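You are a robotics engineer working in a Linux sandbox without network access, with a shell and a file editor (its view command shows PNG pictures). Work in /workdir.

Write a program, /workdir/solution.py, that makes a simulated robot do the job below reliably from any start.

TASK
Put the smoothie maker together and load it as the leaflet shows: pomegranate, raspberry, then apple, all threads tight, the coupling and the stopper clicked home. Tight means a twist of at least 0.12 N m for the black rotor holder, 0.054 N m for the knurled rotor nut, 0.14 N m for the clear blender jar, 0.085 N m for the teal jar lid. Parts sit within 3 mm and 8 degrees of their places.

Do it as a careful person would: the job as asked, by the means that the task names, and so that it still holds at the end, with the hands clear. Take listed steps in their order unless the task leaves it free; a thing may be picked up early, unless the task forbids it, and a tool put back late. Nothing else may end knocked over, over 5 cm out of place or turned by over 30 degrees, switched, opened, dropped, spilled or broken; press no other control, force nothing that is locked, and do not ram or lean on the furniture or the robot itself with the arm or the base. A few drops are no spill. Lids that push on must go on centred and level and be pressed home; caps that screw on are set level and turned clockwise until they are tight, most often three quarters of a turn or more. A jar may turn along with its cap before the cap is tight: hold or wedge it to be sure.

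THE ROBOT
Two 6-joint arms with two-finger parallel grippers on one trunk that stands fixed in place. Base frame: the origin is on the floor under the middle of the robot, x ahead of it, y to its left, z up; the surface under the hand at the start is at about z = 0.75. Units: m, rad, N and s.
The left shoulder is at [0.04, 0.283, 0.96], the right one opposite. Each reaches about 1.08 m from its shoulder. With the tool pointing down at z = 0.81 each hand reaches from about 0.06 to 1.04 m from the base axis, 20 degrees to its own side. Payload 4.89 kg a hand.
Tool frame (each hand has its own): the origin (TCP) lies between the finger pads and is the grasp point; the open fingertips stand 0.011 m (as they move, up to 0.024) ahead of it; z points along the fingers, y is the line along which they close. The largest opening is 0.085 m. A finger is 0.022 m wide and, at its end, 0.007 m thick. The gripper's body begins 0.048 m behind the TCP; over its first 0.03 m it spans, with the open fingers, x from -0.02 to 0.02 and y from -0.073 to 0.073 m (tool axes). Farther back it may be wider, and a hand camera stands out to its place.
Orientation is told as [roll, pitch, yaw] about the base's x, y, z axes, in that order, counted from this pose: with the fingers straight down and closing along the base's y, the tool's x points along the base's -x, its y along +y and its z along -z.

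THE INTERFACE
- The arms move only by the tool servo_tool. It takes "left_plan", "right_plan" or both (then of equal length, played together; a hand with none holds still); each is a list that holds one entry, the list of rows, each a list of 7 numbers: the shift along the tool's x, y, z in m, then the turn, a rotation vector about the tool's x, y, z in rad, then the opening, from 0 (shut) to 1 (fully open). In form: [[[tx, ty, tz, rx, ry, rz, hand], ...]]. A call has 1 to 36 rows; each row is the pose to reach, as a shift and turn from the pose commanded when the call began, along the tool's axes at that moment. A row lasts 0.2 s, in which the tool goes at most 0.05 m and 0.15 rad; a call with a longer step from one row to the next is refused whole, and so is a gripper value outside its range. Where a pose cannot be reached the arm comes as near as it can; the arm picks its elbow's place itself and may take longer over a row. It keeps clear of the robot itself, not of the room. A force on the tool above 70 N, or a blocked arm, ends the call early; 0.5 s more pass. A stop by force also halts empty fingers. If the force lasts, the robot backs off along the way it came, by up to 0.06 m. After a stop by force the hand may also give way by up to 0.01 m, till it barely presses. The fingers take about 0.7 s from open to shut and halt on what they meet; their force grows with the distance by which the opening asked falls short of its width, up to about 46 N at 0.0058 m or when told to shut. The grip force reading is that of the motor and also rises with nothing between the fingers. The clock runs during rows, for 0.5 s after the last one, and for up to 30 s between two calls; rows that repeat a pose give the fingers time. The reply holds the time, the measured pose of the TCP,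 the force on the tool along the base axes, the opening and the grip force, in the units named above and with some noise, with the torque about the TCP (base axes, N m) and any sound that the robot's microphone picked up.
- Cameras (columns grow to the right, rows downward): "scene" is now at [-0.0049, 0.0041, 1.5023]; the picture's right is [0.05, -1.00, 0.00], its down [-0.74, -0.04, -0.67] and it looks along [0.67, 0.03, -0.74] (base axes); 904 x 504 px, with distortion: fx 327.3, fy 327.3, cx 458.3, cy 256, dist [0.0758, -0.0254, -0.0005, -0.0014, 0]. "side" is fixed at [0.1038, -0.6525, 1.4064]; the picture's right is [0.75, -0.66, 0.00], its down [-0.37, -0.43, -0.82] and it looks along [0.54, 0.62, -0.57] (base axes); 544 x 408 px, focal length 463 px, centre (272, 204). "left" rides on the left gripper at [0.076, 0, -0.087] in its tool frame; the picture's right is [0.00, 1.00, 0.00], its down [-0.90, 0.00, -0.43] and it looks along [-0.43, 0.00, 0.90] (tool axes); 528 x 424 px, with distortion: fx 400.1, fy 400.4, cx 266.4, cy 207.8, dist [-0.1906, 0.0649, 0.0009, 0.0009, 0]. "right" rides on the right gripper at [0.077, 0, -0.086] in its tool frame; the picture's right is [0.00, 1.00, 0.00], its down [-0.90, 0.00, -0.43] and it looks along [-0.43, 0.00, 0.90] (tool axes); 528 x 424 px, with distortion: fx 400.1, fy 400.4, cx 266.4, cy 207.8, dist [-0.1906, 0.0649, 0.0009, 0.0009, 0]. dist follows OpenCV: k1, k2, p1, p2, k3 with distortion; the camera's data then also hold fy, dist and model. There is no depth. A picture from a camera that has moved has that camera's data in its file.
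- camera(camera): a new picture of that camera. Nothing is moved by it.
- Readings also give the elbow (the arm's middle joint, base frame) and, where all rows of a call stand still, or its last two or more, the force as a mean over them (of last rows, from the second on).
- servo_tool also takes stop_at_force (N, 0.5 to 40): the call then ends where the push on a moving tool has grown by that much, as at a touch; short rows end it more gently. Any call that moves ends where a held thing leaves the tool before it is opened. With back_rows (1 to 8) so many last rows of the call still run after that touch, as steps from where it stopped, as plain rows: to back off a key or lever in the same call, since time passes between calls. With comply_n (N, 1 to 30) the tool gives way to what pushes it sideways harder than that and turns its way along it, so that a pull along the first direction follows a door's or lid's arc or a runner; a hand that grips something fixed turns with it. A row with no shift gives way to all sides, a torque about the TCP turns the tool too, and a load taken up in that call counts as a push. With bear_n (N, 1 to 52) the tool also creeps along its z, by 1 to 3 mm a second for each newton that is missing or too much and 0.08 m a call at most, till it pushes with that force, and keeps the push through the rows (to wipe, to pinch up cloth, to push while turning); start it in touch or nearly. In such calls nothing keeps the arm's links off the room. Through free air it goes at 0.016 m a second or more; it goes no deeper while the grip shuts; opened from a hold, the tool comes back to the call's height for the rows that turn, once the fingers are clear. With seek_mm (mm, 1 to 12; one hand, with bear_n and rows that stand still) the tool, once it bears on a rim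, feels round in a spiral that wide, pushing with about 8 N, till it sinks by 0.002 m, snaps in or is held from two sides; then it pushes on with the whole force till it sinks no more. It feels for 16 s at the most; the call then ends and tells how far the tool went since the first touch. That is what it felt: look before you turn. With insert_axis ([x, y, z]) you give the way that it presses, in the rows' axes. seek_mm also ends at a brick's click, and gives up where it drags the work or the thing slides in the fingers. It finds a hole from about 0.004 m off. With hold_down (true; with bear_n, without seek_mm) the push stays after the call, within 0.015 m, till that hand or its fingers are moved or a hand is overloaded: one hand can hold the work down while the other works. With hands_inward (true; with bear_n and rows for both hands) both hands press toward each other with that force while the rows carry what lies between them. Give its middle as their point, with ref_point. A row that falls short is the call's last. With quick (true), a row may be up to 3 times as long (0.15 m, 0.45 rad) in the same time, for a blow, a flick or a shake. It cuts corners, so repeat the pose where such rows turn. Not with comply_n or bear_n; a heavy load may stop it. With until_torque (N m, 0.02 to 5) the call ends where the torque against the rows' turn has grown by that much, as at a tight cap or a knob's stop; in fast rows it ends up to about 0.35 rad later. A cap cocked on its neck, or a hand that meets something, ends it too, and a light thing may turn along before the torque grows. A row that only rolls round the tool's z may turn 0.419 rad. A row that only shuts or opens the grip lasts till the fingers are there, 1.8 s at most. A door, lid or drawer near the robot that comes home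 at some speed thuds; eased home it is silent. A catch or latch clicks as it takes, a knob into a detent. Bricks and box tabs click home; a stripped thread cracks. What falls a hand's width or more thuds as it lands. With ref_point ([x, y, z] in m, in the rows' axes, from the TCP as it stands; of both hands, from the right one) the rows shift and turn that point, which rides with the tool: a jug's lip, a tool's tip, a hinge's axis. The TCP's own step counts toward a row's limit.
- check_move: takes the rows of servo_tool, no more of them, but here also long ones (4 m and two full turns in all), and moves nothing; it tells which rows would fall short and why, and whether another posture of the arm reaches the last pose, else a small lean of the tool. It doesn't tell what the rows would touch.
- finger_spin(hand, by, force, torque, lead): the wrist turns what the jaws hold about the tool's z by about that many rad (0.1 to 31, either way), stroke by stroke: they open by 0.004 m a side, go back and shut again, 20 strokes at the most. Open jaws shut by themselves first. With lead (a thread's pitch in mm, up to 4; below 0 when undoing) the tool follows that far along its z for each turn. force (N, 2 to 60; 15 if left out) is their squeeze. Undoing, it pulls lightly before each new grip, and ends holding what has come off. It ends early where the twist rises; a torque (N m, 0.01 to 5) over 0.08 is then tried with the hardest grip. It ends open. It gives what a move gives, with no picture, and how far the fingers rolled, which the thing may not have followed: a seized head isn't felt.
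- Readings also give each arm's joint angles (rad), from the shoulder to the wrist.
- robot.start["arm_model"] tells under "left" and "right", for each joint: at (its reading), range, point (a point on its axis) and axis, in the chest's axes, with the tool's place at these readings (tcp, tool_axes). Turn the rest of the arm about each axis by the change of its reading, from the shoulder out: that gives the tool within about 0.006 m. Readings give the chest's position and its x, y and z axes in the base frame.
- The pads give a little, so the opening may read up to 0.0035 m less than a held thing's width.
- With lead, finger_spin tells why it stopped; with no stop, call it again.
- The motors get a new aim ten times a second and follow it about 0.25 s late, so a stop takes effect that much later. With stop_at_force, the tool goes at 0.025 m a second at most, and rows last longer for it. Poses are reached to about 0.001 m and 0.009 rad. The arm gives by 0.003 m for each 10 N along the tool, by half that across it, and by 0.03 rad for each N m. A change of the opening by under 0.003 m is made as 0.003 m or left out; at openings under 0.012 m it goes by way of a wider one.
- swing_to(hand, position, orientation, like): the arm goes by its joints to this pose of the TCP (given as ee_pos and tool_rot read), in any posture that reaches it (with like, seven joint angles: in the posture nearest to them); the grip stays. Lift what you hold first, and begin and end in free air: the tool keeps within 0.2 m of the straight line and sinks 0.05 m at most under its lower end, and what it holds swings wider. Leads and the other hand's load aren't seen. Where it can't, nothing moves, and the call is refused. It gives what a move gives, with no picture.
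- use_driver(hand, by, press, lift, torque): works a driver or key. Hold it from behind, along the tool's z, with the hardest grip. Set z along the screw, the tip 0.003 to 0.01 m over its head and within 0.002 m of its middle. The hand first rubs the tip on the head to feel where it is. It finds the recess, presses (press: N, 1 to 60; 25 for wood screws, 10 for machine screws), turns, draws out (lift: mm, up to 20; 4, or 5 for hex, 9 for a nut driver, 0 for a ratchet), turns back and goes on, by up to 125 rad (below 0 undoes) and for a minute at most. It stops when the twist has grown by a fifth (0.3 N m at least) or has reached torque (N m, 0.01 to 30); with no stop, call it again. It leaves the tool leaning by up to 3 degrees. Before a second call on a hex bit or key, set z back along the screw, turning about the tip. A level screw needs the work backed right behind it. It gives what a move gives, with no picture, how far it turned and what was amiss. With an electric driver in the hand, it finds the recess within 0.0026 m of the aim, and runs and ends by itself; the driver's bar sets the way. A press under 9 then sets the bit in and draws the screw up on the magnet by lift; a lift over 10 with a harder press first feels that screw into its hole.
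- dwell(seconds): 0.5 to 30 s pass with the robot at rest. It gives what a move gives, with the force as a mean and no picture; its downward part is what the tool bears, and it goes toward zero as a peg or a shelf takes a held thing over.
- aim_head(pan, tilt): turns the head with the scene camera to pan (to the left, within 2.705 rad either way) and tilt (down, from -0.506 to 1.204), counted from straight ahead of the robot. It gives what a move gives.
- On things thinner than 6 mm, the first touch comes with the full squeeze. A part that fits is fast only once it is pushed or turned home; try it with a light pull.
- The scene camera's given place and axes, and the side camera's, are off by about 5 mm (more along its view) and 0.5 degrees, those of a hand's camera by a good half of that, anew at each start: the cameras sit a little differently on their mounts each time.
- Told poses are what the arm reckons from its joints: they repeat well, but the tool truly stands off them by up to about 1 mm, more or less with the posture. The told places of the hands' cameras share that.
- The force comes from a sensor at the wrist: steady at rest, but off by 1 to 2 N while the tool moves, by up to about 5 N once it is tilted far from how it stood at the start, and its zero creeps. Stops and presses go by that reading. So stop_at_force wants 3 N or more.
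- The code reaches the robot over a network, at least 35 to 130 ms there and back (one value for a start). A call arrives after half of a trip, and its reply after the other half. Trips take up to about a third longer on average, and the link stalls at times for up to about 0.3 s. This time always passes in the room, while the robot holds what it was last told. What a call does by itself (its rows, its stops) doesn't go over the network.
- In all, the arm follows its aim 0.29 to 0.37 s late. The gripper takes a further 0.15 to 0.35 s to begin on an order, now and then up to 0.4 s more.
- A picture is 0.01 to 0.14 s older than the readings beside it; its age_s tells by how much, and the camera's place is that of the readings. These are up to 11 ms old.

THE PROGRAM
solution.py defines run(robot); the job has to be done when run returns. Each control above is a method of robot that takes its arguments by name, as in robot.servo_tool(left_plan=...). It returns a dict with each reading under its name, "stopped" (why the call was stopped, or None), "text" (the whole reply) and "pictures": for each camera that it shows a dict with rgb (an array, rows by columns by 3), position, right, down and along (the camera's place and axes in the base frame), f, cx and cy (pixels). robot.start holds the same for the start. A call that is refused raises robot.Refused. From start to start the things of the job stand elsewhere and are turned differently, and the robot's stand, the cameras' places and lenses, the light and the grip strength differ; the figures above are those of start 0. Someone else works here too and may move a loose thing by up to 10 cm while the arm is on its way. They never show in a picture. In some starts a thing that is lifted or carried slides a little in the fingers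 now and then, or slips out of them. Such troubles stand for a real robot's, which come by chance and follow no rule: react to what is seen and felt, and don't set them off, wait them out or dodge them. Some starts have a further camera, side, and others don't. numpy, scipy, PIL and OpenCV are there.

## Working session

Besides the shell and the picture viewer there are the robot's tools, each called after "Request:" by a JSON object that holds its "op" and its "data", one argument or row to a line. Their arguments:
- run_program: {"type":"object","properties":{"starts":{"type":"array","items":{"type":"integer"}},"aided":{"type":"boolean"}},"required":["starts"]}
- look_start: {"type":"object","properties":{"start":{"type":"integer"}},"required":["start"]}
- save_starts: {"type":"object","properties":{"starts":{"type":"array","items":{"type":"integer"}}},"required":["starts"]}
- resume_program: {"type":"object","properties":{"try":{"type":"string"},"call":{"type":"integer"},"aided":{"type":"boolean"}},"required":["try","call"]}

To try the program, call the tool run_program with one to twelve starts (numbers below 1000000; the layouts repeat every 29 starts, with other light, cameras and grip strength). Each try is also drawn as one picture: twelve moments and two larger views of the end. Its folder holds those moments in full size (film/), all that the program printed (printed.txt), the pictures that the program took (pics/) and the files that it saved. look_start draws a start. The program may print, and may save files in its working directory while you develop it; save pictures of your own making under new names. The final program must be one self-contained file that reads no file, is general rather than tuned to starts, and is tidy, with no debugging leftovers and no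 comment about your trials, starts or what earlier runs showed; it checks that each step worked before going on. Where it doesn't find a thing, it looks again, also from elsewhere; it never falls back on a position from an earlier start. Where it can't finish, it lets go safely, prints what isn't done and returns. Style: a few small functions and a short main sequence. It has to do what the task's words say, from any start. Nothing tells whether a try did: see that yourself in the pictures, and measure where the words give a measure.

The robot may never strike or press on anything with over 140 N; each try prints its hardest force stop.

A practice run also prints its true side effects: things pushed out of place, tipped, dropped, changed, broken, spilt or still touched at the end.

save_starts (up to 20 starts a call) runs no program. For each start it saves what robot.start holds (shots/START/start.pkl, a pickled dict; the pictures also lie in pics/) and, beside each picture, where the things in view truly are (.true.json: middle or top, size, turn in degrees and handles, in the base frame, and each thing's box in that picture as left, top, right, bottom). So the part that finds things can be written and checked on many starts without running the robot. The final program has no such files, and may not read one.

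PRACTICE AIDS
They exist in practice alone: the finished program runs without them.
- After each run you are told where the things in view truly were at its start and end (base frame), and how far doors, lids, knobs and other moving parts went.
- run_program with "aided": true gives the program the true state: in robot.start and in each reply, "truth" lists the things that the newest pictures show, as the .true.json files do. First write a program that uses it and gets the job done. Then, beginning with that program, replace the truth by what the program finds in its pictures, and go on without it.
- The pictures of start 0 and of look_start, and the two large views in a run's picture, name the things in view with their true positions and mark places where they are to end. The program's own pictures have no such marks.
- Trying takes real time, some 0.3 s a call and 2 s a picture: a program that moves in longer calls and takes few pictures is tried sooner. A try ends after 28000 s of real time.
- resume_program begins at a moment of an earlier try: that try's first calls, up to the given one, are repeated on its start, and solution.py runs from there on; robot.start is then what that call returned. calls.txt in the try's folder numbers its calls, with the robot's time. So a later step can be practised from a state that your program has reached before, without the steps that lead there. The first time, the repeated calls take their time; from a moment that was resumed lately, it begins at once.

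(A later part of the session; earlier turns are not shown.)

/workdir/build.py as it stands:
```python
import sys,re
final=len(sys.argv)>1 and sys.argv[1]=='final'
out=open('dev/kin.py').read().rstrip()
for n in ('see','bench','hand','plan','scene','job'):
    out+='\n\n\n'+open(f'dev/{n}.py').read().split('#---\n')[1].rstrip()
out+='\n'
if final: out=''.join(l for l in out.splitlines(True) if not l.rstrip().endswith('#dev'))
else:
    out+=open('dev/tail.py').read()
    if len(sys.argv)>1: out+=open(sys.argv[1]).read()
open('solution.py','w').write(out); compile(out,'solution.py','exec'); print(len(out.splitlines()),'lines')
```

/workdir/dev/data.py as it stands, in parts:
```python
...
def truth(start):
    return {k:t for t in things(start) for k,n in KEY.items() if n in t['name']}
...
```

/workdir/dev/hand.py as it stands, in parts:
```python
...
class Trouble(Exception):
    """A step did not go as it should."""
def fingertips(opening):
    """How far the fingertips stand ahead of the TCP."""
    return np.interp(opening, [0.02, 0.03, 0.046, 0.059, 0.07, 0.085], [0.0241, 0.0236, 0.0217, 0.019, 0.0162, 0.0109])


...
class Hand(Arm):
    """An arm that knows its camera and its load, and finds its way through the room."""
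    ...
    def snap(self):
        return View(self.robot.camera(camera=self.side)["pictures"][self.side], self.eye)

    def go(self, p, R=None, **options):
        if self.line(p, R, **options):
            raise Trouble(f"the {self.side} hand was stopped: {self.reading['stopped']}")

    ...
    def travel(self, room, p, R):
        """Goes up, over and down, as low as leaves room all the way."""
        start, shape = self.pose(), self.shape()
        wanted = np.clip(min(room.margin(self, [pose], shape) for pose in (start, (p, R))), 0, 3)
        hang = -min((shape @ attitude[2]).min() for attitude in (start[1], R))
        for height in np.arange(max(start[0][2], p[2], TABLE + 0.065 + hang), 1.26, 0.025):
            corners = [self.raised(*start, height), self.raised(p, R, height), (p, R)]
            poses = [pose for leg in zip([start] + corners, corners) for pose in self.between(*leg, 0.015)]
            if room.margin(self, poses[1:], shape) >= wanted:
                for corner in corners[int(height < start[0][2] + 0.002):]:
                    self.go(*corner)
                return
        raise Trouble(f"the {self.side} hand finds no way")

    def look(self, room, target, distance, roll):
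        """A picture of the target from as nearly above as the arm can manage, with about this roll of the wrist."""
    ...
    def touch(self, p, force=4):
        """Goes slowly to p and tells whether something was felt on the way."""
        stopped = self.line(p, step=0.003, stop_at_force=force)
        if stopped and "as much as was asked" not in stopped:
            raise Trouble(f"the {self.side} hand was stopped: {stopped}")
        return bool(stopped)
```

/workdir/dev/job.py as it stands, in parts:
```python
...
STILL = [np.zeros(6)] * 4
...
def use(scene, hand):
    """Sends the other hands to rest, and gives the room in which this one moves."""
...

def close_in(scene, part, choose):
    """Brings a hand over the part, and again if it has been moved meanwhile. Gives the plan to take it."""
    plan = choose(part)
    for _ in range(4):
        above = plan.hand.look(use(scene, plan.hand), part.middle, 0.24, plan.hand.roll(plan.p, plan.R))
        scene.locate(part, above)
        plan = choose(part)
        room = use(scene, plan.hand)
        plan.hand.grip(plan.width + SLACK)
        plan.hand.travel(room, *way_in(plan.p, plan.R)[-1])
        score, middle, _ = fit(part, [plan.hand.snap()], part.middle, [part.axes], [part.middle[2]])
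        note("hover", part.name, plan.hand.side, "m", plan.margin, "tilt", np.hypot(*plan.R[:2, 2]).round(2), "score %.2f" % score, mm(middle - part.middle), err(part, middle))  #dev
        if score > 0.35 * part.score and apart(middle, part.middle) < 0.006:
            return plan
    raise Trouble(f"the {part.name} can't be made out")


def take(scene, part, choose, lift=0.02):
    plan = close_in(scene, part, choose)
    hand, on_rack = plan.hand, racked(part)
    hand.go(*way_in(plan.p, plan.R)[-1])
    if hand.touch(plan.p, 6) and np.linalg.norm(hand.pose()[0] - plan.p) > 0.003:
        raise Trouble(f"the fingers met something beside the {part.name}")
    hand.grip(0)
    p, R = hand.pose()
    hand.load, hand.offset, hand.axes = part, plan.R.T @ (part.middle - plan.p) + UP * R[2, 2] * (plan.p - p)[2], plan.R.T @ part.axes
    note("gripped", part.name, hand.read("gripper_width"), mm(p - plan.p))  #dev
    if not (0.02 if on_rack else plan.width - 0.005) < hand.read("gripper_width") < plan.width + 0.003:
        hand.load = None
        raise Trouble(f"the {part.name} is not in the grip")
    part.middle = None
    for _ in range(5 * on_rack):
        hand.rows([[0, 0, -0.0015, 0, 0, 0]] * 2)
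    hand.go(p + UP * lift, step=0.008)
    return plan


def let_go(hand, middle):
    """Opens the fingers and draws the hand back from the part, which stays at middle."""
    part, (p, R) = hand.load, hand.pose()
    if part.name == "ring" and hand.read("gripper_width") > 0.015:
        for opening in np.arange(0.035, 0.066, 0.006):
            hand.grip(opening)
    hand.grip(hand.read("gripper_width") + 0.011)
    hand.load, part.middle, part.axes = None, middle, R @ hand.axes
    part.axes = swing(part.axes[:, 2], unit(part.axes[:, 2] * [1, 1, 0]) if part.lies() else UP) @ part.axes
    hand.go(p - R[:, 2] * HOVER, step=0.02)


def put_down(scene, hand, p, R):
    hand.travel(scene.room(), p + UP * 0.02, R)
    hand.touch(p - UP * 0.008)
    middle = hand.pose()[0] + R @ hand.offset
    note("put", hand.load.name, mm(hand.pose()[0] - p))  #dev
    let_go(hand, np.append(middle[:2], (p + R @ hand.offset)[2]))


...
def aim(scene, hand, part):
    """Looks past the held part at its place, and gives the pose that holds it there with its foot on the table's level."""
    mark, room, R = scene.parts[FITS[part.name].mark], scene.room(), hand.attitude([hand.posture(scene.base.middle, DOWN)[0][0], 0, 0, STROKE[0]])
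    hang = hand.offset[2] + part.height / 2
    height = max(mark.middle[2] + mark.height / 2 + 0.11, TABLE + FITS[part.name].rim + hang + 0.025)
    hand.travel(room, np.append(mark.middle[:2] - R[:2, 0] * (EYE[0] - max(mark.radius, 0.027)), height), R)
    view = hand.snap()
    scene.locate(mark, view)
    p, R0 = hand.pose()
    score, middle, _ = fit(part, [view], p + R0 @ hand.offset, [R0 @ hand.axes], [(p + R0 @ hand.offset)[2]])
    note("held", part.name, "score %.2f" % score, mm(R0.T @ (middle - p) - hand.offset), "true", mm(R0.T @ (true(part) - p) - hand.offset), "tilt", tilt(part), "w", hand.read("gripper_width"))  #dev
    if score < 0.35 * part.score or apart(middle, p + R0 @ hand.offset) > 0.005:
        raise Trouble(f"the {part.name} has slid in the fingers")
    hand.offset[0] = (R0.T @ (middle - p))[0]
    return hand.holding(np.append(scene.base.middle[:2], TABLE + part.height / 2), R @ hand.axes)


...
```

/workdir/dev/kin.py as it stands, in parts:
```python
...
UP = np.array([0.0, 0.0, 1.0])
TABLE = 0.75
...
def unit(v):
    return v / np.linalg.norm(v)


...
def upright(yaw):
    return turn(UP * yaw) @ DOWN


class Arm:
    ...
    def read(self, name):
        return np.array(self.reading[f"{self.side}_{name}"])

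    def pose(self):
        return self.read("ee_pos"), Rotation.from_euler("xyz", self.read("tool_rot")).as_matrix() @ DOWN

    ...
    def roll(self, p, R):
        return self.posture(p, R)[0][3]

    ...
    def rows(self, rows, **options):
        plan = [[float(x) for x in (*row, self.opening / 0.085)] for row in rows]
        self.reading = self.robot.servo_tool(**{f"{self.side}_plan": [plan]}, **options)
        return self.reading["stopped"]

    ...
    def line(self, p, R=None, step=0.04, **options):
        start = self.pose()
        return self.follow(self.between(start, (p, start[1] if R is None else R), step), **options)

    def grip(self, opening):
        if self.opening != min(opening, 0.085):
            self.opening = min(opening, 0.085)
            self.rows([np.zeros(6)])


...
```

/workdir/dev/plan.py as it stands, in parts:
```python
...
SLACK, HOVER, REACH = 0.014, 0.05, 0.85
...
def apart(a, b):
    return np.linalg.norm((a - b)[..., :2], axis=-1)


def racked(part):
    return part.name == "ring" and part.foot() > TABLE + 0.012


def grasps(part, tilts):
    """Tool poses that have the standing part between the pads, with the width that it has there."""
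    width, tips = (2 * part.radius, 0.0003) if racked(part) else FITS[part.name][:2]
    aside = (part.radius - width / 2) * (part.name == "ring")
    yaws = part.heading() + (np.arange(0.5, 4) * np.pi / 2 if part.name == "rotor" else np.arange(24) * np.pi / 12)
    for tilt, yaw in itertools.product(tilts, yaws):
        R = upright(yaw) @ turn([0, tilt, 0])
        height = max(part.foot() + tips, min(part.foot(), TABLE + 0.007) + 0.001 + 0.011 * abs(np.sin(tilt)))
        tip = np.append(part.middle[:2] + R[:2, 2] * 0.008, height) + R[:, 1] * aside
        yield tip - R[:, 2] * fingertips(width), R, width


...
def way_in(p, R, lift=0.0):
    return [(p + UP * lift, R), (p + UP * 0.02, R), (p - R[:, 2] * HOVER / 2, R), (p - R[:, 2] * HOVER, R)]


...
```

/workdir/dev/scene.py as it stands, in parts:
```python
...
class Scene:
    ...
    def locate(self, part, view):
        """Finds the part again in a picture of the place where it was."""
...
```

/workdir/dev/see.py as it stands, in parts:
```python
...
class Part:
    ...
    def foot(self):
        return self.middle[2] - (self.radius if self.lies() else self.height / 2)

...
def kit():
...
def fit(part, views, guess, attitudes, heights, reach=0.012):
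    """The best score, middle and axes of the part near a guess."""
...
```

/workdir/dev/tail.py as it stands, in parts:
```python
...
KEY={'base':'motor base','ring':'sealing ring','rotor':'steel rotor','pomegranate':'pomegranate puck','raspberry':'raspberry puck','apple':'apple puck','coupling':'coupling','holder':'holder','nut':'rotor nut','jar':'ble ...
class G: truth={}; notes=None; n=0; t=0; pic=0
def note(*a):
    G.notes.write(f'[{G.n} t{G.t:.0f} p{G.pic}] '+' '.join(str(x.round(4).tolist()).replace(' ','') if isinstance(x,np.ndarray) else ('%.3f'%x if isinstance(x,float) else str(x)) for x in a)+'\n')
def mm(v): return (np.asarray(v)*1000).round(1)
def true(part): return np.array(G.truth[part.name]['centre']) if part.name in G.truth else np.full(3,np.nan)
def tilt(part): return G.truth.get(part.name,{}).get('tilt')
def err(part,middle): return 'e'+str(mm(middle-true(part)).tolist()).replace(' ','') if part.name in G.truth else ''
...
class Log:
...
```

```bash
cd /workdir && for r in 030 031; do echo == $r; cat runs/${r}_start0/printed.txt | cut -c1-160; sed -n '/^def run(robot):/,$p' runs/${r}_start0/solution.py | tail -22 | cut -c1-220; done; ls runs | head -60 | tr '\n' ' '
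```

```text
== 030
boss 0.7701 0.3
ringtop 0.771 0.4
table 0.7503 0.3
pinch 0.7703 0.5 0.7712 0.0 0.0 [0.773 0.115 0.768] 0
  back [0.773 0.115 0.768] 0
pinch 0.7703 -0.1 0.7712 0.0 0.0 [0.773 0.115 0.768] 0
  back [0.773 0.115 0.768] 0
pinch 0.7706 0.5 0.7706 0.0 0.0 [0.77  0.114 0.768] 0
  back [0.77  0.114 0.768] 0
                    ln+=f"{h[0].upper()} {rep[h+'_ee_pos']} {rep[h+'_tool_rot']} F{rep[h+'_ft_force']} T{rep[h+'_wrist_torque']} w{rep[h+'_gripper_width']} ".replace(', ',',')
                ln+=str(said(rep))
                if 'heard' in rep['text'] or (rep['stopped'] and 'asked' not in rep['stopped']): note('>>',said(rep))
            s.f.write(ln+'\n'); return rep
        return call

def run(robot):
    robot=Log(robot); h=Hand(robot,'left'); R=upright(1.3); part=kit()['ring']; board=kit()['board']
    def tr():
        robot.camera(camera='scene'); return true(part)
    def to(p,R=R): h.line(np.array(p),R); h.line(np.array(p),R)
    r=Hand(robot,'right'); r.line(*r.rest)
    to([0.77,0.115,0.9]); h.snap(); c=true(part); h.grip(0)
    for tag,xy in (('boss',c[:2]),('ringtop',c[:2]+[0,0.026]),('table',[0.70,0.2])):
        to([*xy,0.81]); h.touch(np.array([*xy,0.77]),3); h.rows(STILL); print(tag,round(h.pose()[0][2]-0.0241,4),h.read('ft_force')[2]); to([*xy,0.82])
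    for k,yaw in enumerate((1.3,0.3,2.3)):
        R2=upright(yaw); h.grip(0.02); xy=(c+R2[:,1]*0.0264)[:2]
        to([*xy,0.81],R2); h.touch(np.array([*xy,0.78]),3); p=h.pose()[0]
        h.rows(STILL); f=h.read('ft_force')[2]
        h.grip(0); w=h.read('gripper_width'); z=h.pose()[0][2]
        h.line(p+UP*0.012,step=0.002); h.snap(); print('pinch',round(p[2]-.0241,4),f,round(z-.0241,4),w,h.read('gripper_width'),true(part),tilt(part))
        h.line(p+UP*0.001,step=0.003); h.grip(0.02); to(p+UP*0.03,R2); h.snap(); c=true(part); print('  back',c,tilt(part))
== 031
-0.005 0.055 0.001 w 0.0588 0.0552 0.0552 F 0.4 stops [0.0088] ring [1. 0. 0.] 0 rotor [0. 0.]
-0.005 0.055 0.016 w 0.0588 0.0535 0.0564 F 0.2 stops [] ring [-1.  0.  0.] 0 rotor [0. 0.]
-0.0015 0 0.001 w 0.0588 0.0437 0.0437 F -0.1 stops [] ring [ 0.  0. 49.] 0 rotor [ 0. -1.]
reset failed [0.477 0.01  0.772] 4
    r=Hand(robot,'right'); r.line(*r.rest)
    R=upright(1.3); see([0.77,0.115],R); c=true(part); ro=true(rotor); yaw=0
    rel=c-ro; s=np.array([0.48,0.02])
    for k,(d,w,step) in enumerate(EXP):
        R=upright(1.3+0.4*(k%3)); h.grip(0.07); to([*c[:2],0.80],R); to([*c[:2],0.766+d+0.019],R); p=h.pose()[0]
        h.grip(w); w0=h.read('gripper_width'); f0=h.read('ft_force')[2]; o=[]
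        for i in range(3):
            if not h.line(p+UP*0.016,R,step=step): break
            o.append(round(h.pose()[0][2]-p[2],4))
        w1=h.read('gripper_width'); h.line(p+UP*0.05,R); h.snap(); t=true(part); ro2=true(rotor)
        print(d,w,step,'w',w0,w1,h.read('gripper_width'),'F',f0,'stops',[float(x) for x in o],'ring',mm(t-c),tilt(part),'rotor',mm(ro2-ro)[:2],flush=True); ro=ro2
        if t[2]>0.79:
            h.line(np.array([*s,0.84]),R); h.touch(np.array([*s,0.76]),3)
            for x in np.arange(0.035,0.07,0.008): h.grip(x)
            see(s,R); t=true(part); h.grip(0.02); to([*(t+R[:,1]*0.0264)[:2],0.80],R); to([*(t+R[:,1]*0.0264)[:2],0.7756],R); h.grip(0)
            see(c[:2]+R[:2,1]*0.0264,R); off=h.pose()[0]-true(part)
            y=np.radians(G.truth['rotor']['yaw']+90); goal=true(rotor)-0.091*np.array([np.cos(y),np.sin(y),0])
            b=G.truth.get('board'); ax=unit((true(rotor)-np.array(b['centre']))*[1,1,0]); goal=true(rotor)-0.091*ax
            to([*(goal+off)[:2],0.805],R); h.touch(np.array([*(goal+off)[:2],0.79]),3); h.grip(0.014); see(c[:2],R); h.grip(0.05); to([*goal[:2],0.81],R); h.touch(np.array([*goal[:2],0.79]),3); see(c[:2],R)
        c=true(part); ro=true(rotor)
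        if abs(c[2]-0.768)>0.0015 or tilt(part)>3: print('reset failed',c,tilt(part)); break
EXP=[(-0.005,0.055,0.001),(-0.005,0.055,0.016),(-0.0015,0,0.001),(-0.003,0,0.001),(-0.005,0,0.001),(-0.0015,0,0.008),(-0.003,0,0.008),(-0.005,0,0.016),(-0.003,0.04,0.008),(-0.007,0.0,0.004)]
003_start0 004_start0 005_start0 006_start0 007_start0 008_start0 009_start0 010_start0 011_start0 012_start0 013_start0 014_start0 015_start0 016_start0 017_start0 018_start0 019_start0 020_start0 021_start0 022_start0 023_start0 024_start0 025_start0 026_start11 026_start14 026_start19 026_start21 026_start23 026_start26 026_start28 026_start3 026_start4 026_start5 026_start7 026_start8 027_start29 027_start30 027_start31 027_start32 027_start33 027_start34 027_start35 027_start36 027_start37 027_start38 027_start39 027_start40 028_start0 029_start0 029_start3 029_start7 030_start0 031_start0 032_start0 033_start0 033_start10 
```

```bash
cd /workdir && for r in 028_start0 029_start0 029_start3 029_start7; do echo == $r; grep -n -i "ring" runs/$r/notes.txt | cut -c1-200 | grep -v survey; done; sed -n 1,200p runs/029_start0/log.txt | awk '/g0 /' | head -20 | cut -c1-230
```

```text
== 028_start0
3:[69 t178 p23] locate ring was 0.45 near 0.61 far 0.61 e[0.8,0.2,0.5] moved [0.3,0.6,0.0] [0.3,0.6,0.0]
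4:[73 t182 p24] hover ring left m 4 tilt 0.000 score 0.61 [0.3,0.0,0.0] e[1.1,0.2,0.5]
5:[76 t190 p24] gripped ring 0.0588 [-0.3,-0.1,-0.0]
7:[86 t204 p24] put ring [0.2,-0.2,5.2]
== 029_start0
3:[69 t177 p23] locate ring was 0.46 near 0.61 far 0.61 e[1.1,-0.1,0.5] moved [0.3,0.0,0.0] [0.3,0.0,0.0]
4:[73 t181 p24] hover ring left m 4 tilt 0.000 score 0.60 [0.0,0.0,0.0] e[1.1,-0.1,0.5]
5:[76 t189 p24] gripped ring 0.0588 [0.4,-0.0,-0.4]
7:[86 t205 p24] put ring [0.2,-0.2,7.1]
== 029_start3
3:[68 t180 p23] locate ring was 0.46 near 0.60 far 0.60 e[-1.2,0.3,0.5] moved [0.3,-0.3,0.0] [0.3,-0.3,0.0]
4:[72 t185 p24] hover ring left m 4 tilt 0.000 score 0.62 [-0.6,-0.3,0.0] e[-1.8,0.0,0.5]
5:[75 t192 p24] gripped ring 0.0583 [-0.7,-0.1,0.5]
8:[85 t208 p24] put ring [0.1,-0.1,3.9]
== 029_start7
7:[88 t203 p25] locate ring was 0.43 near 0.54 far 0.54 e[0.5,0.7,0.5] moved [-0.9,0.0,0.0] [-0.9,0.0,0.0]
8:[92 t207 p26] hover ring left m 4 tilt 0.000 score 0.57 [0.0,0.3,0.0] e[0.5,1.0,0.5]
9:[95 t214 p26] gripped ring 0.0587 [-0.0,-0.4,-0.0]
10:[105 t232 p26] put ring [-0.2,0.1,4.7]
76 servo_  t188.9 n1 g0 L [0.7755,0.1149,0.7849] [0.002,-0.002,1.313] F[0.2,-0.4,0.3] T[0.08,0.03,0.0] w0.0588 
77 servo_  t191.0 n2 g0 L [0.7755,0.1145,0.7866] [0.002,-0.002,1.313] F[0.6,-0.4,0.0] T[0.06,0.08,-0.01] w0.0581 
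78 servo_  t194.0 n2 g0 L [0.7764,0.1139,0.7942] [-0.01,-0.002,1.314] F[0.9,-0.2,0.6] T[0.02,0.1,0.0] w0.0269 ['stopped in row 2 (left hand): the held thing left the tool; the commanded pose is now the measured one']
79 servo_  t195.2 n2 g0 L [0.7762,0.114,0.7951] [-0.01,-0.002,1.312] F[0.8,-0.2,-0.4] T[0.02,0.12,0.0] w0.0269 
80 servo_  t196.3 n2 g0 L [0.7761,0.114,0.7971] [-0.01,-0.002,1.312] F[0.3,-0.3,-0.2] T[0.03,0.06,-0.01] w0.0269 
81 servo_  t197.6 n2 g0 L [0.7764,0.1138,0.7981] [-0.01,-0.002,1.312] F[0.9,0.2,-0.4] T[-0.04,0.13,-0.01] w0.0269 
82 servo_  t198.5 n1 g0 L [0.7751,0.1149,0.8049] [-0.01,-0.002,1.312] F[0.8,0.4,-0.5] T[-0.06,0.11,-0.01] w0.0269 
83 servo_  t199.5 n1 g0 L [0.7751,0.1148,0.839] [-0.01,-0.002,1.312] F[0.6,1.0,-0.8] T[-0.13,0.09,-0.02] w0.0269 
84 servo_  t201.9 n8 g0 L [0.5005,0.0399,0.8392] [0.002,0.002,1.047] F[0.7,-0.2,-0.1] T[0.03,0.11,0.0] w0.0269 
85 servo_  t203.1 n2 g0 L [0.5001,0.0397,0.7891] [-0.004,-0.003,1.047] F[1.1,0.4,-0.8] T[-0.05,0.17,0.01] w0.0269 
86 servo_ stop_at_force=4 t205.0 n10 g0 L [0.5002,0.0398,0.7764] [-0.004,-0.003,1.047] F[0.4,1.2,0.6] T[-0.17,0.06,0.01] w0.0269 ["stopped in row 7 (left hand): the force on the tool changed by as much as was asked; the commanded 
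106 servo_  t235.2 n1 g0 L [0.8725,0.149,0.7907] [-0.005,-0.003,1.213] F[-0.1,0.3,1.1] T[-0.04,-0.03,0.01] w0.0264 
107 servo_  t236.6 n3 g0 L [0.8723,0.1491,0.8101] [-0.005,-0.003,1.213] F[0.2,0.2,0.0] T[-0.03,0.05,-0.01] w0.0264 
108 servo_  t237.8 n2 g0 L [0.8721,0.1501,0.8647] [-0.005,-0.003,1.213] F[0.9,0.9,0.1] T[-0.13,0.14,-0.01] w0.0264 
109 servo_  t240.3 n9 g0 L [0.6607,-0.1007,0.8658] [0.003,0.005,0.96] F[0.1,0.5,0.4] T[-0.06,0.04,-0.01] w0.0264 
110 servo_  t241.5 n2 g0 L [0.66,-0.1,0.7945] [-0.004,0.0,0.96] F[0.6,0.3,-0.1] T[-0.04,0.09,0.0] w0.0264 
111 servo_ stop_at_force=4 t244.1 n10 g0 L [0.6599,-0.1,0.7746] [-0.004,0.0,0.96] F[0.3,0.1,1.9] T[-0.03,0.06,0.01] w0.0264 ["stopped in row 10 (left hand): the force on the tool changed by as much as was asked; the commanded pose
125 servo_  t271.9 n1 g0 L [0.5109,0.1438,0.786] [0.248,-0.611,-0.023] F[0.6,1.9,-0.4] T[-0.2,-0.07,-0.18] w0.0581 
126 servo_  t273.3 n3 g0 L [0.5106,0.1439,0.8057] [0.248,-0.609,-0.023] F[0.3,2.5,-1.8] T[-0.24,-0.04,-0.21] w0.0581 
127 servo_  t274.7 n3 g0 L [0.511,0.1441,0.9104] [0.248,-0.609,-0.023] F[1.2,1.7,-1.6] T[-0.15,0.06,-0.11] w0.0581 
```

```bash
cd /workdir && sed -n 86,102p runs/029_start0/log.txt | cut -c1-150; cat > dev/x1.py <<'EOF'

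def run(robot):
    robot=Log(robot); K=kit(); part=K['ring']
    h=Hand(robot,'left'); h.opening=0.07
    def to(p,R): h.line(np.array(p),R,step=0.02); h.line(np.array(p),R,step=0.01)
    def film(tag,n=1):
        o=[]
        for i in range(n):
            rep=robot.camera(camera='left'); o.append((rep.get('left_gripper_width'),rep.get('left_finger_force'),float(true(part)[2])))
        print(tag,'tips',round(h.pose()[0][2]-fingertips(h.read('gripper_width')),4),'w',h.read('gripper_width'),h.read('finger_force'),'ring',true(part),tilt(part),o,h.reading['stopped'] or '',flush=True)
    R=upright(1.05); h.grip(0.075)
    to([0.5,0.04,0.86],R); h.snap(); c=true(part)
    for off,w in ((0,0.0575),(0,0.055),(0,0.05),(0.018,0.053),(0.026,0.046),(0,0.04)):
        print('---',off,w)
        h.grip(0.07); xy=(c-R[:,0]*off)[:2]; to([*xy,0.79],R); to([*xy,0.7508+fingertips(w)],R); p=h.pose()[0]
        h.grip(w); film('shut',3)
        h.line(p+UP*0.004,R,step=0.001); film('up4',3)
        h.line(p+UP*0.02,R,step=0.008); film('up20',1)
        to(p+UP*0.0005,R); film('down')
        h.grip(0.07); to([*c[:2],0.83],R); film('left'); c=true(part)
EOF
python3 build.py dev/x1.py
```

```text
86 servo_ stop_at_force=4 t205.0 n10 g0 L [0.5002,0.0398,0.7764] [-0.004,-0.003,1.047] F[0.4,1.2,0.6] T[-0.17,0.06,0.01] w0.0269 ["stopped in row 7 (l
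87 servo_  t207.1 n1 g35 L [0.4998,0.0403,0.7763] [-0.004,-0.003,1.047] F[0.6,0.4,-0.2] T[-0.05,0.07,-0.01] w0.0336 
88 servo_  t208.4 n1 g41 L [0.4998,0.0403,0.7763] [-0.004,-0.003,1.047] F[0.5,0.5,-0.1] T[-0.06,0.05,-0.01] w0.0415 
89 servo_  t209.8 n1 g47 L [0.4998,0.0403,0.7763] [-0.004,-0.003,1.047] F[0.4,0.5,-0.1] T[-0.06,0.05,-0.01] w0.0475 
90 servo_  t211.2 n1 g53 L [0.4998,0.0403,0.7763] [-0.004,-0.003,1.047] F[0.5,0.5,-0.2] T[-0.06,0.06,-0.01] w0.0535 
91 servo_  t212.3 n1 g59 L [0.4998,0.0403,0.7763] [-0.004,-0.003,1.047] F[0.5,0.2,-0.1] T[-0.03,0.06,0.0] w0.0595 
92 servo_  t213.7 n1 g65 L [0.4998,0.0403,0.7763] [-0.004,-0.003,1.047] F[0.5,0.4,-0.1] T[-0.05,0.06,-0.01] w0.0655 
93 servo_  t215.1 n1 g76 L [0.4998,0.0403,0.7763] [-0.004,-0.003,1.047] F[0.6,0.4,-0.3] T[-0.05,0.08,-0.01] w0.0763 
94 servo_  t216.4 n3 g76 L [0.5003,0.04,0.8261] [-0.004,-0.003,1.047] F[0.9,1.2,-0.1] T[-0.17,0.13,-0.02] w0.0763 
95 servo_  t218.3 n2 g76 L [0.5001,0.0397,0.9055] [-0.005,-0.003,1.049] F[0.8,0.4,0.5] T[-0.05,0.12,-0.01] w0.0763 
96 servo_  t221.3 n11 g76 L [0.8697,0.1985,0.904] [0.007,0.304,1.304] F[1.8,0.1,-0.4] T[-0.05,0.27,-0.09] w0.0763 
97 servo_  t222.3 n1 g76 L [0.8698,0.1985,0.905] [-0.005,0.307,1.294] F[1.8,0.0,0.3] T[-0.01,0.28,-0.09] w0.0763 
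98 servo_  t223.6 n1 g85 L [0.87,0.1978,0.9049] [-0.004,0.305,1.295] F[1.6,0.1,0.1] T[-0.04,0.25,-0.09] w0.0852 
99 camera camera=left 
100 servo_  t225.7 n1 g40 L [0.87,0.1979,0.9049] [-0.004,0.305,1.295] F[1.9,0.1,0.0] T[-0.05,0.28,-0.09] w0.0403 
101 servo_  t227.5 n5 g40 L [0.8715,0.1491,0.9057] [0.003,0.0,1.222] F[0.5,-0.1,-0.3] T[0.01,0.08,-0.02] w0.0403 
102 servo_  t228.6 n2 g40 L [0.8722,0.1504,0.8405] [0.003,0.0,1.222] F[-0.2,0.3,-0.1] T[-0.04,-0.04,0.01] w0.0403 
1026 lines
```

Request:
{"op": "resume_program", "data": {
  "try": "029_start0",
  "call": 94,
  "aided": true
}}

```text
start 0: the program ran to its end; ended at 315 s after 131 calls; force stops 0; side effects: none; picture: runs/034_start0/film.png
truly, at the start (base frame, m): white motor base middle [0.796, -0.031, 0.788], turned -14.0 degrees; pink sealing ring middle [0.774, 0.115, 0.768], turned -65.0 degrees; steel rotor middle [0.856, 0.154, 0.771], turned -65.0 degrees; frozen pomegranate puck middle [0.573, -0.286, 0.763], turned -83.0 degrees; frozen raspberry puck middle [0.577, -0.194, 0.763], turned 115.0 degrees; frozen apple puck middle [0.758, -0.325, 0.763], turned -37.0 degrees; orange drive coupling middle [0.603, 0.046, 0.757], turned 169.0 degrees; black rotor holder middle [0.567, -0.056, 0.777], turned -66.0 degrees; knurled rotor nut middle [0.7, -0.033, 0.756], turned 110.0 degrees; clear blender jar middle [0.545, 0.149, 0.779], turned -173.0 degrees; teal jar lid middle [0.661, 0.112, 0.76], turned 171.0 degrees; white stopper middle [0.65, 0.036, 0.759], turned -17.0 degrees; long white plate middle [0.75, -0.23, 0.753], turned -90.0 degrees; red bottle cap middle [0.63, -0.395, 0.758], turned -90.0 degrees; pink bottle cap middle [0.695, -0.395, 0.758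], turned -90.0 degrees; pomegranate shot bottle middle [0.77, -0.395, 0.79], turned -90.0 degrees
truly, at the end (base frame, m): white motor base middle [0.796, -0.031, 0.788], turned -14.0 degrees; pink sealing ring middle [0.484, 0.046, 0.752], turned -86.0 degrees; steel rotor middle [0.871, 0.15, 0.771], turned -64.0 degrees; frozen pomegranate puck middle [0.573, -0.286, 0.763], turned -83.0 degrees; frozen raspberry puck middle [0.577, -0.194, 0.763], turned 115.0 degrees; frozen apple puck middle [0.758, -0.325, 0.763], turned -37.0 degrees; orange drive coupling middle [0.603, 0.046, 0.757], turned 169.0 degrees; black rotor holder middle [0.567, -0.056, 0.777], turned -66.0 degrees; knurled rotor nut middle [0.7, -0.033, 0.756], turned 110.0 degrees; clear blender jar middle [0.545, 0.149, 0.779], turned -173.0 degrees; teal jar lid middle [0.661, 0.112, 0.76], turned 171.0 degrees; white stopper middle [0.65, 0.036, 0.759], turned -17.0 degrees; small drying board middle [0.827, 0.129, 0.76], turned -67.0 degrees; long white plate middle [0.75, -0.23, 0.753], turned -90.0 degrees
(None, None, 0.752)] 
--- 0 0.055
shut tips 0.7512 w 0.0557 1.2 ring [0.488 0.047 0.753] 0 [(None, None, 0.753), (None, None, 0.753), (None, None, 0.753)] 
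up4 tips 0.7552 w 0.0547 0.5 ring [0.488 0.048 0.753] 0 [(None, None, 0.752), (None, None, 0.752), (None, None, 0.753)] 
up20 tips 0.7704 w 0.0547 0.1 ring [0.488 0.048 0.752] 0 [(None, None, 0.752)] 
down tips 0.7546 w 0.0559 5.6 ring [0.488 0.048 0.753] 0 [(None, None, 0.753)] 
left tips 0.8138 w 0.0701 0.1 ring [0.488 0.048 0.752] 0 [(None, None, 0.752)] 
--- 0 0.05
shut tips 0.751 w 0.0504 1.6 ring [0.487 0.048 0.753] 0 [(None, None, 0.753), (None, None, 0.753), (None, None, 0.753)] 
up4 tips 0.7551 w 0.0499 0.1 ring [0.488 0.048 0.752] 0 [(None, None, 0.752), (None, None, 0.752), (None, None, 0.752)] 
up20 tips 0.7703 w 0.0499 0.1 ring [0.488 0.048 0.752] 0 [(None, None, 0.752)] 
down tips 0.7553 w 0.0509 4.4 ring [0.488 0.048 0.752] 0 [(None, None, 0.752)] 
left tips 0.8136 w 0.0701 0.0 ring [0.488 0.048 0.752] 0 [(None, None, 0.752)] 
--- 0.018 0.053
shut tips 0.7508 w 0.0533 0.5 ring [0.488 0.048 0.753] 0 [(None, None, 0.753), (None, None, 0.753), (None, None, 0.753)] 
up4 tips 0.7551 w 0.0528 0.5 ring [0.487 0.048 0.752] 0 [(None, None, 0.752), (None, None, 0.752), (None, None, 0.752)] 
up20 tips 0.7697 w 0.0528 0.0 ring [0.487 0.048 0.752] 0 [(None, None, 0.752)] 
down tips 0.7549 w 0.0545 6.1 ring [0.487 0.048 0.752] 0 [(None, None, 0.752)] 
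left tips 0.8143 w 0.0708 0.1 ring [0.487 0.048 0.752] 0 [(None, None, 0.752)] 
--- 0.026 0.046
shut tips 0.7508 w 0.0461 0.7 ring [0.486 0.047 0.753] 0 [(None, None, 0.753), (None, None, 0.753), (None, None, 0.753)] 
up4 tips 0.755 w 0.0456 0.0 ring [0.485 0.046 0.752] 0 [(None, None, 0.752), (None, None, 0.752), (None, None, 0.752)] 
up20 tips 0.7701 w 0.0456 0.1 ring [0.485 0.046 0.752] 0 [(None, None, 0.752)] 
down tips 0.7509 w 0.0456 0.0 ring [0.485 0.045 0.752] 0 [(None, None, 0.752)] 
left tips 0.8142 w 0.0708 0.0 ring [0.485 0.045 0.752] 0 [(None, None, 0.752)] 
--- 0 0.04
shut tips 0.7551 w 0.0403 2.4 ring [0.485 0.046 0.752] 0 [(None, None, 0.752), (None, None, 0.752), (None, None, 0.752)] 
up4 tips 0.7551 w 0.0403 1.9 ring [0.485 0.046 0.752] 0 [(None, None, 0.752), (None, None, 0.752), (None, None, 0.752)] 
up20 tips 0.7653 w 0.0396 0.0 ring [0.484 0.046 0.752] 0 [(None, None, 0.752)] 
down tips 0.755 w 0.0408 3.7 ring [0.484 0.046 0.752] 0 [(None, None, 0.752)] 
left tips 0.8142 w 0.0708 0.1 ring [0.484 0.046 0.752] 0 [(None, None, 0.752)]
```

```bash
cd /workdir && cat > dev/x1.py <<'EOF'

def run(robot):
    robot=Log(robot); K=kit(); part=K['ring']; board=K['board']; rotor=K['rotor']
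    for t in robot.start['truth']:
        for k,n in KEY.items():
            if n in t['name']: G.truth[k]=t
    c=true(part); h=Hand(robot,'left' if c[1]>0 else 'right'); n=[0]
    def to(p,R): h.line(np.array(p),R,step=0.02); h.line(np.array(p),R,step=0.01)
    def film(tag):
        v=h.snap(); n[0]+=1
        print(tag,'tips',round(h.pose()[0][2]-fingertips(h.read('gripper_width'))-dz,4),'w',h.read('gripper_width'),h.read('finger_force'),h.read('ft_force')[2],'ring',mm(true(part)-c),tilt(part),'rotor',mm(true(rotor)-r0),(h.reading['stopped'] or '')[-60:-40])
    d=unit((true(rotor)-c)*[1,1,0]); yaw=np.arctan2(d[1],d[0])
    R=min((upright(yaw+k*np.pi) for k in (0,1)),key=lambda R:abs(h.roll(c,R)))
    to([*c[:2],0.92],R); h.snap(); c=true(part); r0=true(rotor)
    h.grip(0); to([*c[:2],0.805],R); h.touch(np.array([*c[:2],0.785]),3); h.rows(STILL); dz=h.pose()[0][2]-0.0241-0.7701; print('dz',dz)
    at=lambda tips,w: np.array([*c[:2],tips+dz+fingertips(w)])
    to([*c[:2],0.81],R); h.grip(0.07); to(at(0.7665,0.0588),R); p=h.pose()[0]
    h.grip(0.044); film('shut')
    for k in (1,2,3,4): h.line(p+UP*0.0015*k,R,step=0.001); film('up')
    h.line(at(0.772,0.044),R,step=0.001); film('over')
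    h.grip(0); film('shut')
    h.line(p+UP*0.03,R,step=0.005); film('lift')
EOF
python3 build.py dev/x1.py
```

```text
1028 lines
```

Request:
{"op": "run_program", "data": {
  "starts": [0,10,13],
  "aided": true
}}

```text
start 0: the program ran to its end; ended at 32 s after 29 calls; force stops 0; side effects: mb seal is still touched; picture: runs/035_start0/film.png
truly, at the start (base frame, m): white motor base middle [0.796, -0.031, 0.788], turned -14.0 degrees; pink sealing ring middle [0.774, 0.115, 0.768], turned -65.0 degrees; steel rotor middle [0.856, 0.154, 0.771], turned -65.0 degrees; frozen pomegranate puck middle [0.573, -0.286, 0.763], turned -83.0 degrees; frozen raspberry puck middle [0.577, -0.194, 0.763], turned 115.0 degrees; frozen apple puck middle [0.758, -0.325, 0.763], turned -37.0 degrees; orange drive coupling middle [0.603, 0.046, 0.757], turned 169.0 degrees; black rotor holder middle [0.567, -0.056, 0.777], turned -66.0 degrees; knurled rotor nut middle [0.7, -0.033, 0.756], turned 110.0 degrees; clear blender jar middle [0.545, 0.149, 0.779], turned -173.0 degrees; teal jar lid middle [0.661, 0.112, 0.76], turned 171.0 degrees; white stopper middle [0.65, 0.036, 0.759], turned -17.0 degrees; long white plate middle [0.75, -0.23, 0.753], turned -90.0 degrees; red bottle cap middle [0.63, -0.395, 0.758], turned -90.0 degrees; pink bottle cap middle [0.695, -0.395, 0.758], turned -90.0 degrees; pomegranate shot bottle middle [0.77, -0.395, 0.79], turned -90.0 degrees
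truly, at the end (base frame, m): white motor base middle [0.796, -0.031, 0.788], turned -14.0 degrees; pink sealing ring middle [0.774, 0.115, 0.793], turned -63.0 degrees; steel rotor middle [0.855, 0.154, 0.771], turned -65.0 degrees; frozen pomegranate puck middle [0.573, -0.286, 0.763], turned -83.0 degrees; frozen raspberry puck middle [0.577, -0.194, 0.763], turned 115.0 degrees; frozen apple puck middle [0.758, -0.325, 0.763], turned -37.0 degrees; orange drive coupling middle [0.603, 0.046, 0.757], turned 169.0 degrees; black rotor holder middle [0.567, -0.056, 0.777], turned -66.0 degrees; knurled rotor nut middle [0.7, -0.033, 0.756], turned 110.0 degrees; clear blender jar middle [0.545, 0.149, 0.779], turned -173.0 degrees; teal jar lid middle [0.661, 0.112, 0.76], turned 171.0 degrees; white stopper middle [0.65, 0.036, 0.759], turned -17.0 degrees; small drying board middle [0.813, 0.133, 0.76], turned -65.0 degrees; long white plate middle [0.75, -0.23, 0.753], turned -90.0 degrees; red bottle cap middle [0.63, -0.395, 0.758], turned -90.0 degrees; pink bottle cap middle [0.695, -0.395, 0.758], turned -90.0 degrees
dz 0.00019999999999997797
shut tips 0.7665 w 0.0588 46.1 0.6 ring [0. 0. 1.] 0 rotor [0. 0. 0.] 
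up tips 0.7676 w 0.0588 45.9 0.0 ring [0. 0. 2.] 0 rotor [0. 0. 0.] 
up tips 0.7683 w 0.0535 31.5 -0.8 ring [0. 1. 2.] 0 rotor [0. 1. 0.] 
up tips 0.7691 w 0.0425 5.1 2.2 ring [0. 0. 4.] 1 rotor [-1.  0.  0.] ng left the tool; th
up tips 0.7695 w 0.0451 0.8 -0.2 ring [0. 0. 4.] 0 rotor [-1.  0.  0.] 
over tips 0.7719 w 0.0451 1.4 -0.2 ring [0. 0. 5.] 0 rotor [-1.  0.  0.] 
shut tips 0.7705 w 0.0271 39.6 2.5 ring [0. 0. 4.] 0 rotor [-1.  0.  0.] 
lift tips 0.7909 w 0.0271 40.0 -0.6 ring [ 0.  0. 25.] 0 rotor [-1.  0.  0.]

start 10: the program ran to its end; ended at 32 s after 29 calls; force stops 0; side effects: mb seal is still touched; picture: runs/035_start10/film.png
truly, at the start (base frame, m): white motor base middle [0.69, -0.096, 0.788], turned 85.0 degrees; pink sealing ring middle [0.725, 0.152, 0.768], turned -80.0 degrees; steel rotor middle [0.814, 0.169, 0.771], turned -80.0 degrees; frozen pomegranate puck middle [0.863, -0.117, 0.763], turned 121.0 degrees; frozen raspberry puck middle [0.551, -0.027, 0.763], turned -135.0 degrees; frozen apple puck middle [0.51, -0.165, 0.763], turned 28.0 degrees; orange drive coupling middle [0.594, 0.192, 0.757], turned 88.0 degrees; black rotor holder middle [0.826, 0.002, 0.777], turned 14.0 degrees; knurled rotor nut middle [0.575, 0.141, 0.756], turned 90.0 degrees; clear blender jar middle [0.94, 0.134, 0.779], turned -62.0 degrees; teal jar lid middle [0.68, 0.017, 0.76], turned -83.0 degrees; white stopper middle [0.584, -0.257, 0.759], turned -13.0 degrees; pomegranate shot bottle middle [0.77, -0.395, 0.79], turned -90.0 degrees; pink bottle cap middle [0.695, -0.395, 0.758], turned -90.0 degrees; red bottle cap middle [0.63, -0.395, 0.758], turned -90.0 degrees; apple shot bottle middle [0.77,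 -0.465, 0.79], turned -90.0 degrees
truly, at the end (base frame, m): white motor base middle [0.69, -0.096, 0.788], turned 85.0 degrees; pink sealing ring middle [0.725, 0.153, 0.795], turned -81.0 degrees; steel rotor middle [0.814, 0.169, 0.771], turned -78.0 degrees; frozen pomegranate puck middle [0.863, -0.117, 0.763], turned 121.0 degrees; frozen raspberry puck middle [0.551, -0.027, 0.763], turned -135.0 degrees; frozen apple puck middle [0.51, -0.165, 0.763], turned 28.0 degrees; orange drive coupling middle [0.594, 0.192, 0.757], turned 88.0 degrees; black rotor holder middle [0.826, 0.002, 0.777], turned 14.0 degrees; knurled rotor nut middle [0.575, 0.141, 0.756], turned 90.0 degrees; clear blender jar middle [0.94, 0.134, 0.779], turned -62.0 degrees; teal jar lid middle [0.68, 0.017, 0.76], turned -83.0 degrees; white stopper middle [0.584, -0.257, 0.759], turned -13.0 degrees; small drying board middle [0.768, 0.16, 0.76], turned -79.0 degrees; pomegranate shot bottle middle [0.77, -0.395, 0.79], turned -90.0 degrees; pink bottle cap middle [0.695, -0.395, 0.758], turned -90.0 degrees; red bottle cap middle [0.63, -0.395, 0.758], turned -90.0 degrees
dz -0.0007000000000000339
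shut tips 0.7674 w 0.0587 61.3 0.8 ring [0. 1. 1.] 0 rotor [1. 0. 0.] 
up tips 0.7682 w 0.0587 60.6 0.4 ring [0. 1. 2.] 0 rotor [1. 0. 0.] 
up tips 0.7683 w 0.0429 2.2 2.4 ring [0. 0. 4.] 0 rotor [0. 0. 0.] ng left the tool; th
up tips 0.7685 w 0.0429 1.4 0.2 ring [0. 0. 4.] 0 rotor [0. 0. 0.] 
up tips 0.7705 w 0.0429 1.0 -0.3 ring [0. 1. 4.] 0 rotor [0. 0. 0.] 
over tips 0.7719 w 0.0429 0.6 -0.2 ring [-1.  0.  5.] 0 rotor [0. 0. 0.] 
shut tips 0.7706 w 0.0271 60.6 0.9 ring [-1.  0.  5.] 0 rotor [0. 0. 0.] 
lift tips 0.7932 w 0.0271 61.3 -0.6 ring [-1.  1. 27.] 0 rotor [0. 0. 0.]

start 13: the program ran to its end; ended at 30 s after 29 calls; force stops 0; side effects: mb seal is still touched; picture: runs/035_start13/film.png
truly, at the start (base frame, m): white motor base middle [0.746, -0.084, 0.788], turned -87.0 degrees; pink sealing ring middle [0.738, 0.17, 0.768], turned -96.0 degrees; steel rotor middle [0.828, 0.161, 0.771], turned -96.0 degrees; frozen pomegranate puck middle [0.831, -0.204, 0.77], turned -115.0 degrees; frozen raspberry puck middle [0.782, -0.328, 0.763], turned 108.0 degrees; frozen apple puck middle [0.6, -0.192, 0.763], turned -67.0 degrees; orange drive coupling middle [0.858, -0.001, 0.757], turned -79.0 degrees; black rotor holder middle [0.558, 0.086, 0.777], turned -7.0 degrees; knurled rotor nut middle [0.614, -0.05, 0.756], turned -105.0 degrees; clear blender jar middle [0.79, 0.064, 0.779], turned -6.0 degrees; teal jar lid middle [0.518, -0.053, 0.76], turned 65.0 degrees; white stopper middle [0.852, -0.117, 0.759], turned 63.0 degrees; pomegranate shot bottle middle [0.77, -0.395, 0.79], turned -90.0 degrees; apple shot bottle middle [0.77, -0.465, 0.79], turned -90.0 degrees; pink bottle cap middle [0.695, -0.395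, 0.758], turned -90.0 degrees; red bottle cap middle [0.63, -0.395, 0.758], turned -90.0 degrees
truly, at the end (base frame, m): white motor base middle [0.746, -0.084, 0.788], turned -87.0 degrees; pink sealing ring middle [0.737, 0.17, 0.793], turned -94.0 degrees; steel rotor middle [0.828, 0.161, 0.771], turned -96.0 degrees; frozen pomegranate puck middle [0.831, -0.204, 0.77], turned -115.0 degrees; frozen raspberry puck middle [0.782, -0.328, 0.763], turned 108.0 degrees; frozen apple puck middle [0.6, -0.192, 0.763], turned -67.0 degrees; orange drive coupling middle [0.858, -0.001, 0.757], turned -79.0 degrees; black rotor holder middle [0.558, 0.086, 0.777], turned -7.0 degrees; knurled rotor nut middle [0.614, -0.05, 0.756], turned -105.0 degrees; clear blender jar middle [0.79, 0.064, 0.779], turned -6.0 degrees; teal jar lid middle [0.518, -0.053, 0.76], turned 65.0 degrees; white stopper middle [0.852, -0.117, 0.759], turned 63.0 degrees; small drying board middle [0.78, 0.166, 0.76], turned -96.0 degrees; pomegranate shot bottle middle [0.77, -0.395, 0.79], turned -90.0 degrees; apple shot bottle middle [0.77, -0.465, 0.79], turned -90.0 degrees; pink bottle cap middle [0.695, -0.395, 0.758], turned -90.0 degrees
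dz -0.00040000000000006697
shut tips 0.7671 w 0.0588 60.9 1.5 ring [0. 0. 1.] 0 rotor [0. 0. 0.] 
up tips 0.7682 w 0.0588 61.1 0.8 ring [0. 0. 1.] 0 rotor [0. 0. 0.] 
up tips 0.7679 w 0.052 33.2 0.2 ring [0. 0. 1.] 0 rotor [0. 0. 0.] 
up tips 0.7686 w 0.0423 2.6 1.3 ring [-1.  0.  4.] 0 rotor [0. 0. 0.] ng left the tool; th
up tips 0.7698 w 0.0432 1.0 0.2 ring [-1.  0.  5.] 0 rotor [0. 0. 0.] 
over tips 0.7721 w 0.0432 1.3 0.4 ring [-1.  0.  5.] 0 rotor [0. 0. 0.] 
shut tips 0.7712 w 0.0272 61.2 1.5 ring [-1.  0.  4.] 0 rotor [0. 0. 0.] 
lift tips 0.7916 w 0.0272 60.8 0.1 ring [-1.  0. 25.] 0 rotor [0. 0. 0.]
```

```bash
cd /workdir && python3 - <<'EOF'
import re
def sub(f,a,b):
    s=open(f).read(); assert s.count(a)==1,(f,a,s.count(a)); open(f,'w').write(s.replace(a,b))
sub('dev/plan.py','''(2 * part.radius, 0.0003) if racked(part)''','''(2 * part.radius, 0.0008) if racked(part)''')
sub('dev/plan.py','''        height = max(part.foot() + tips, min(part.foot(), TABLE + 0.007) + 0.001 + 0.011 * abs(np.sin(tilt)))
''','''        corner = 0.011 * abs(np.sin(tilt))
        height = max(part.foot() + tips - corner, min(part.foot(), TABLE + 0.007) + 0.001 + corner)
''')
sub('dev/hand.py','''                    self.go(*corner)
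''','''                    self.go(*corner, step=0.02 if corner[0][2] < self.pose()[0][2] - 0.005 else 0.04)
''')
s=open('dev/job.py').read()
a=s.index('def close_in'); b=s.index('def let_go')
s=s[:a]+'''def close_in(scene, part, choose):
    """Brings a hand over the part, and again if it has been moved meanwhile. Gives the plan to take it."""
    plan = choose(part)
    for again in range(4):
        before = part.middle
        scene.locate(part, plan.hand.look(use(scene, plan.hand), before, 0.24, plan.hand.roll(plan.p, plan.R)))
        plan = choose(part)
        room = use(scene, plan.hand)
        plan.hand.grip(plan.width + SLACK)
        plan.hand.travel(room, *way_in(plan.p, plan.R)[-1])
        score, middle, _ = fit(part, [plan.hand.snap()], part.middle, [part.axes], [part.middle[2]])
        note("hover", part.name, plan.hand.side, "m", plan.margin, "tilt", np.hypot(*plan.R[:2, 2]).round(2), "score %.2f" % score, mm(middle - part.middle), err(part, middle))  #dev
        if score > 0.35 * part.score and apart(middle, part.middle) < 0.006 or again and apart(before, part.middle) < 0.003:
            return plan
    raise Trouble(f"the {part.name} can't be made out")


def feel(hand, point, opening):
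    """Comes down on the point with the fingertips, and gives the tool's place for having them just there."""
    hand.grip(opening)
    p = point + UP * fingertips(opening)
    hand.go(p + UP * 0.015, step=0.02)
    hand.touch(p - UP * 0.004, 3)
    return p


def pinch(hand, part, p, width, opening=0.0):
    """Goes down round the part and shuts the fingers on it."""
    if hand.touch(p, 6) and np.linalg.norm(hand.pose()[0] - p) > 0.003:
        raise Trouble(f"the fingers met something beside the {part.name}")
    hand.grip(opening)
    note("gripped", part.name, hand.read("gripper_width"), mm(hand.pose()[0] - p))  #dev
    if not -0.005 < hand.read("gripper_width") - width < 0.003:
        raise Trouble(f"the {part.name} is not in the grip")


def unrack(hand, ring, plan):
    """The ring is stiff round its stand's boss and soft off it: it is eased up onto the boss, then folded flat."""
    boss = feel(hand, ring.middle + UP * 0.0015, 0)
    proud = UP * np.clip((hand.pose()[0] - boss)[2] + 0.0003, -0.001, 0.001)
    hand.go(boss + UP * 0.01)
    hand.grip(plan.width + SLACK)
    pinch(hand, ring, plan.p + proud, plan.width, 0.044)
    for rise in (0.0015, 0.003, 0.0045, 0.006, 0.008):
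        hand.line(plan.p + proud + UP * rise, step=0.001)
    hand.grip(0)
    hand.offset = UP * (fingertips(0.027) - ring.height / 2)


def take(scene, part, choose, lift=0.02):
    plan = close_in(scene, part, choose)
    hand = plan.hand
    hand.go(*way_in(plan.p, plan.R)[-1])
    if racked(part):
        unrack(hand, part, plan)
    else:
        pinch(hand, part, plan.p, plan.width)
        hand.offset = plan.R.T @ (part.middle - plan.p + UP * (plan.p - hand.pose()[0])[2])
    width = 0.027 if racked(part) else plan.width
    hand.load, hand.axes, part.middle = part, plan.R.T @ part.axes, None
    hand.go(hand.pose()[0] + UP * lift, step=0.008)
    if not -0.005 < hand.read("gripper_width") - width < 0.003:
        raise Trouble(f"the {part.name} is not in the grip")
    return plan


'''+s[b:]
s=s.replace('''    if score < 0.35 * part.score or apart(middle, p + R0 @ hand.offset) > 0.005:
        raise Trouble(f"the {part.name} has slid in the fingers")
    hand.offset[0] = (R0.T @ (middle - p))[0]
''','''    if score > 0.35 * part.score and apart(middle, p + R0 @ hand.offset) < 0.005:
        hand.offset[0] = (R0.T @ (middle - p))[0]
''')
s=s.replace('''    hand.grip(opening)
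    p = np.append(part.middle[:2], TABLE + top + fingertips(opening))
    hand.go(p + UP * 0.022)
    hand.touch(p - UP * 0.004)
''','''    p = feel(hand, np.append(part.middle[:2], TABLE + top), opening)
''')
s=s.replace('''    hand.touch(p - UP * 0.008)
    middle''','''    hand.touch(p - UP * 0.012)
    middle''')
open('dev/job.py','w').write(s)
EOF
python3 build.py
```

```text
1032 lines
```

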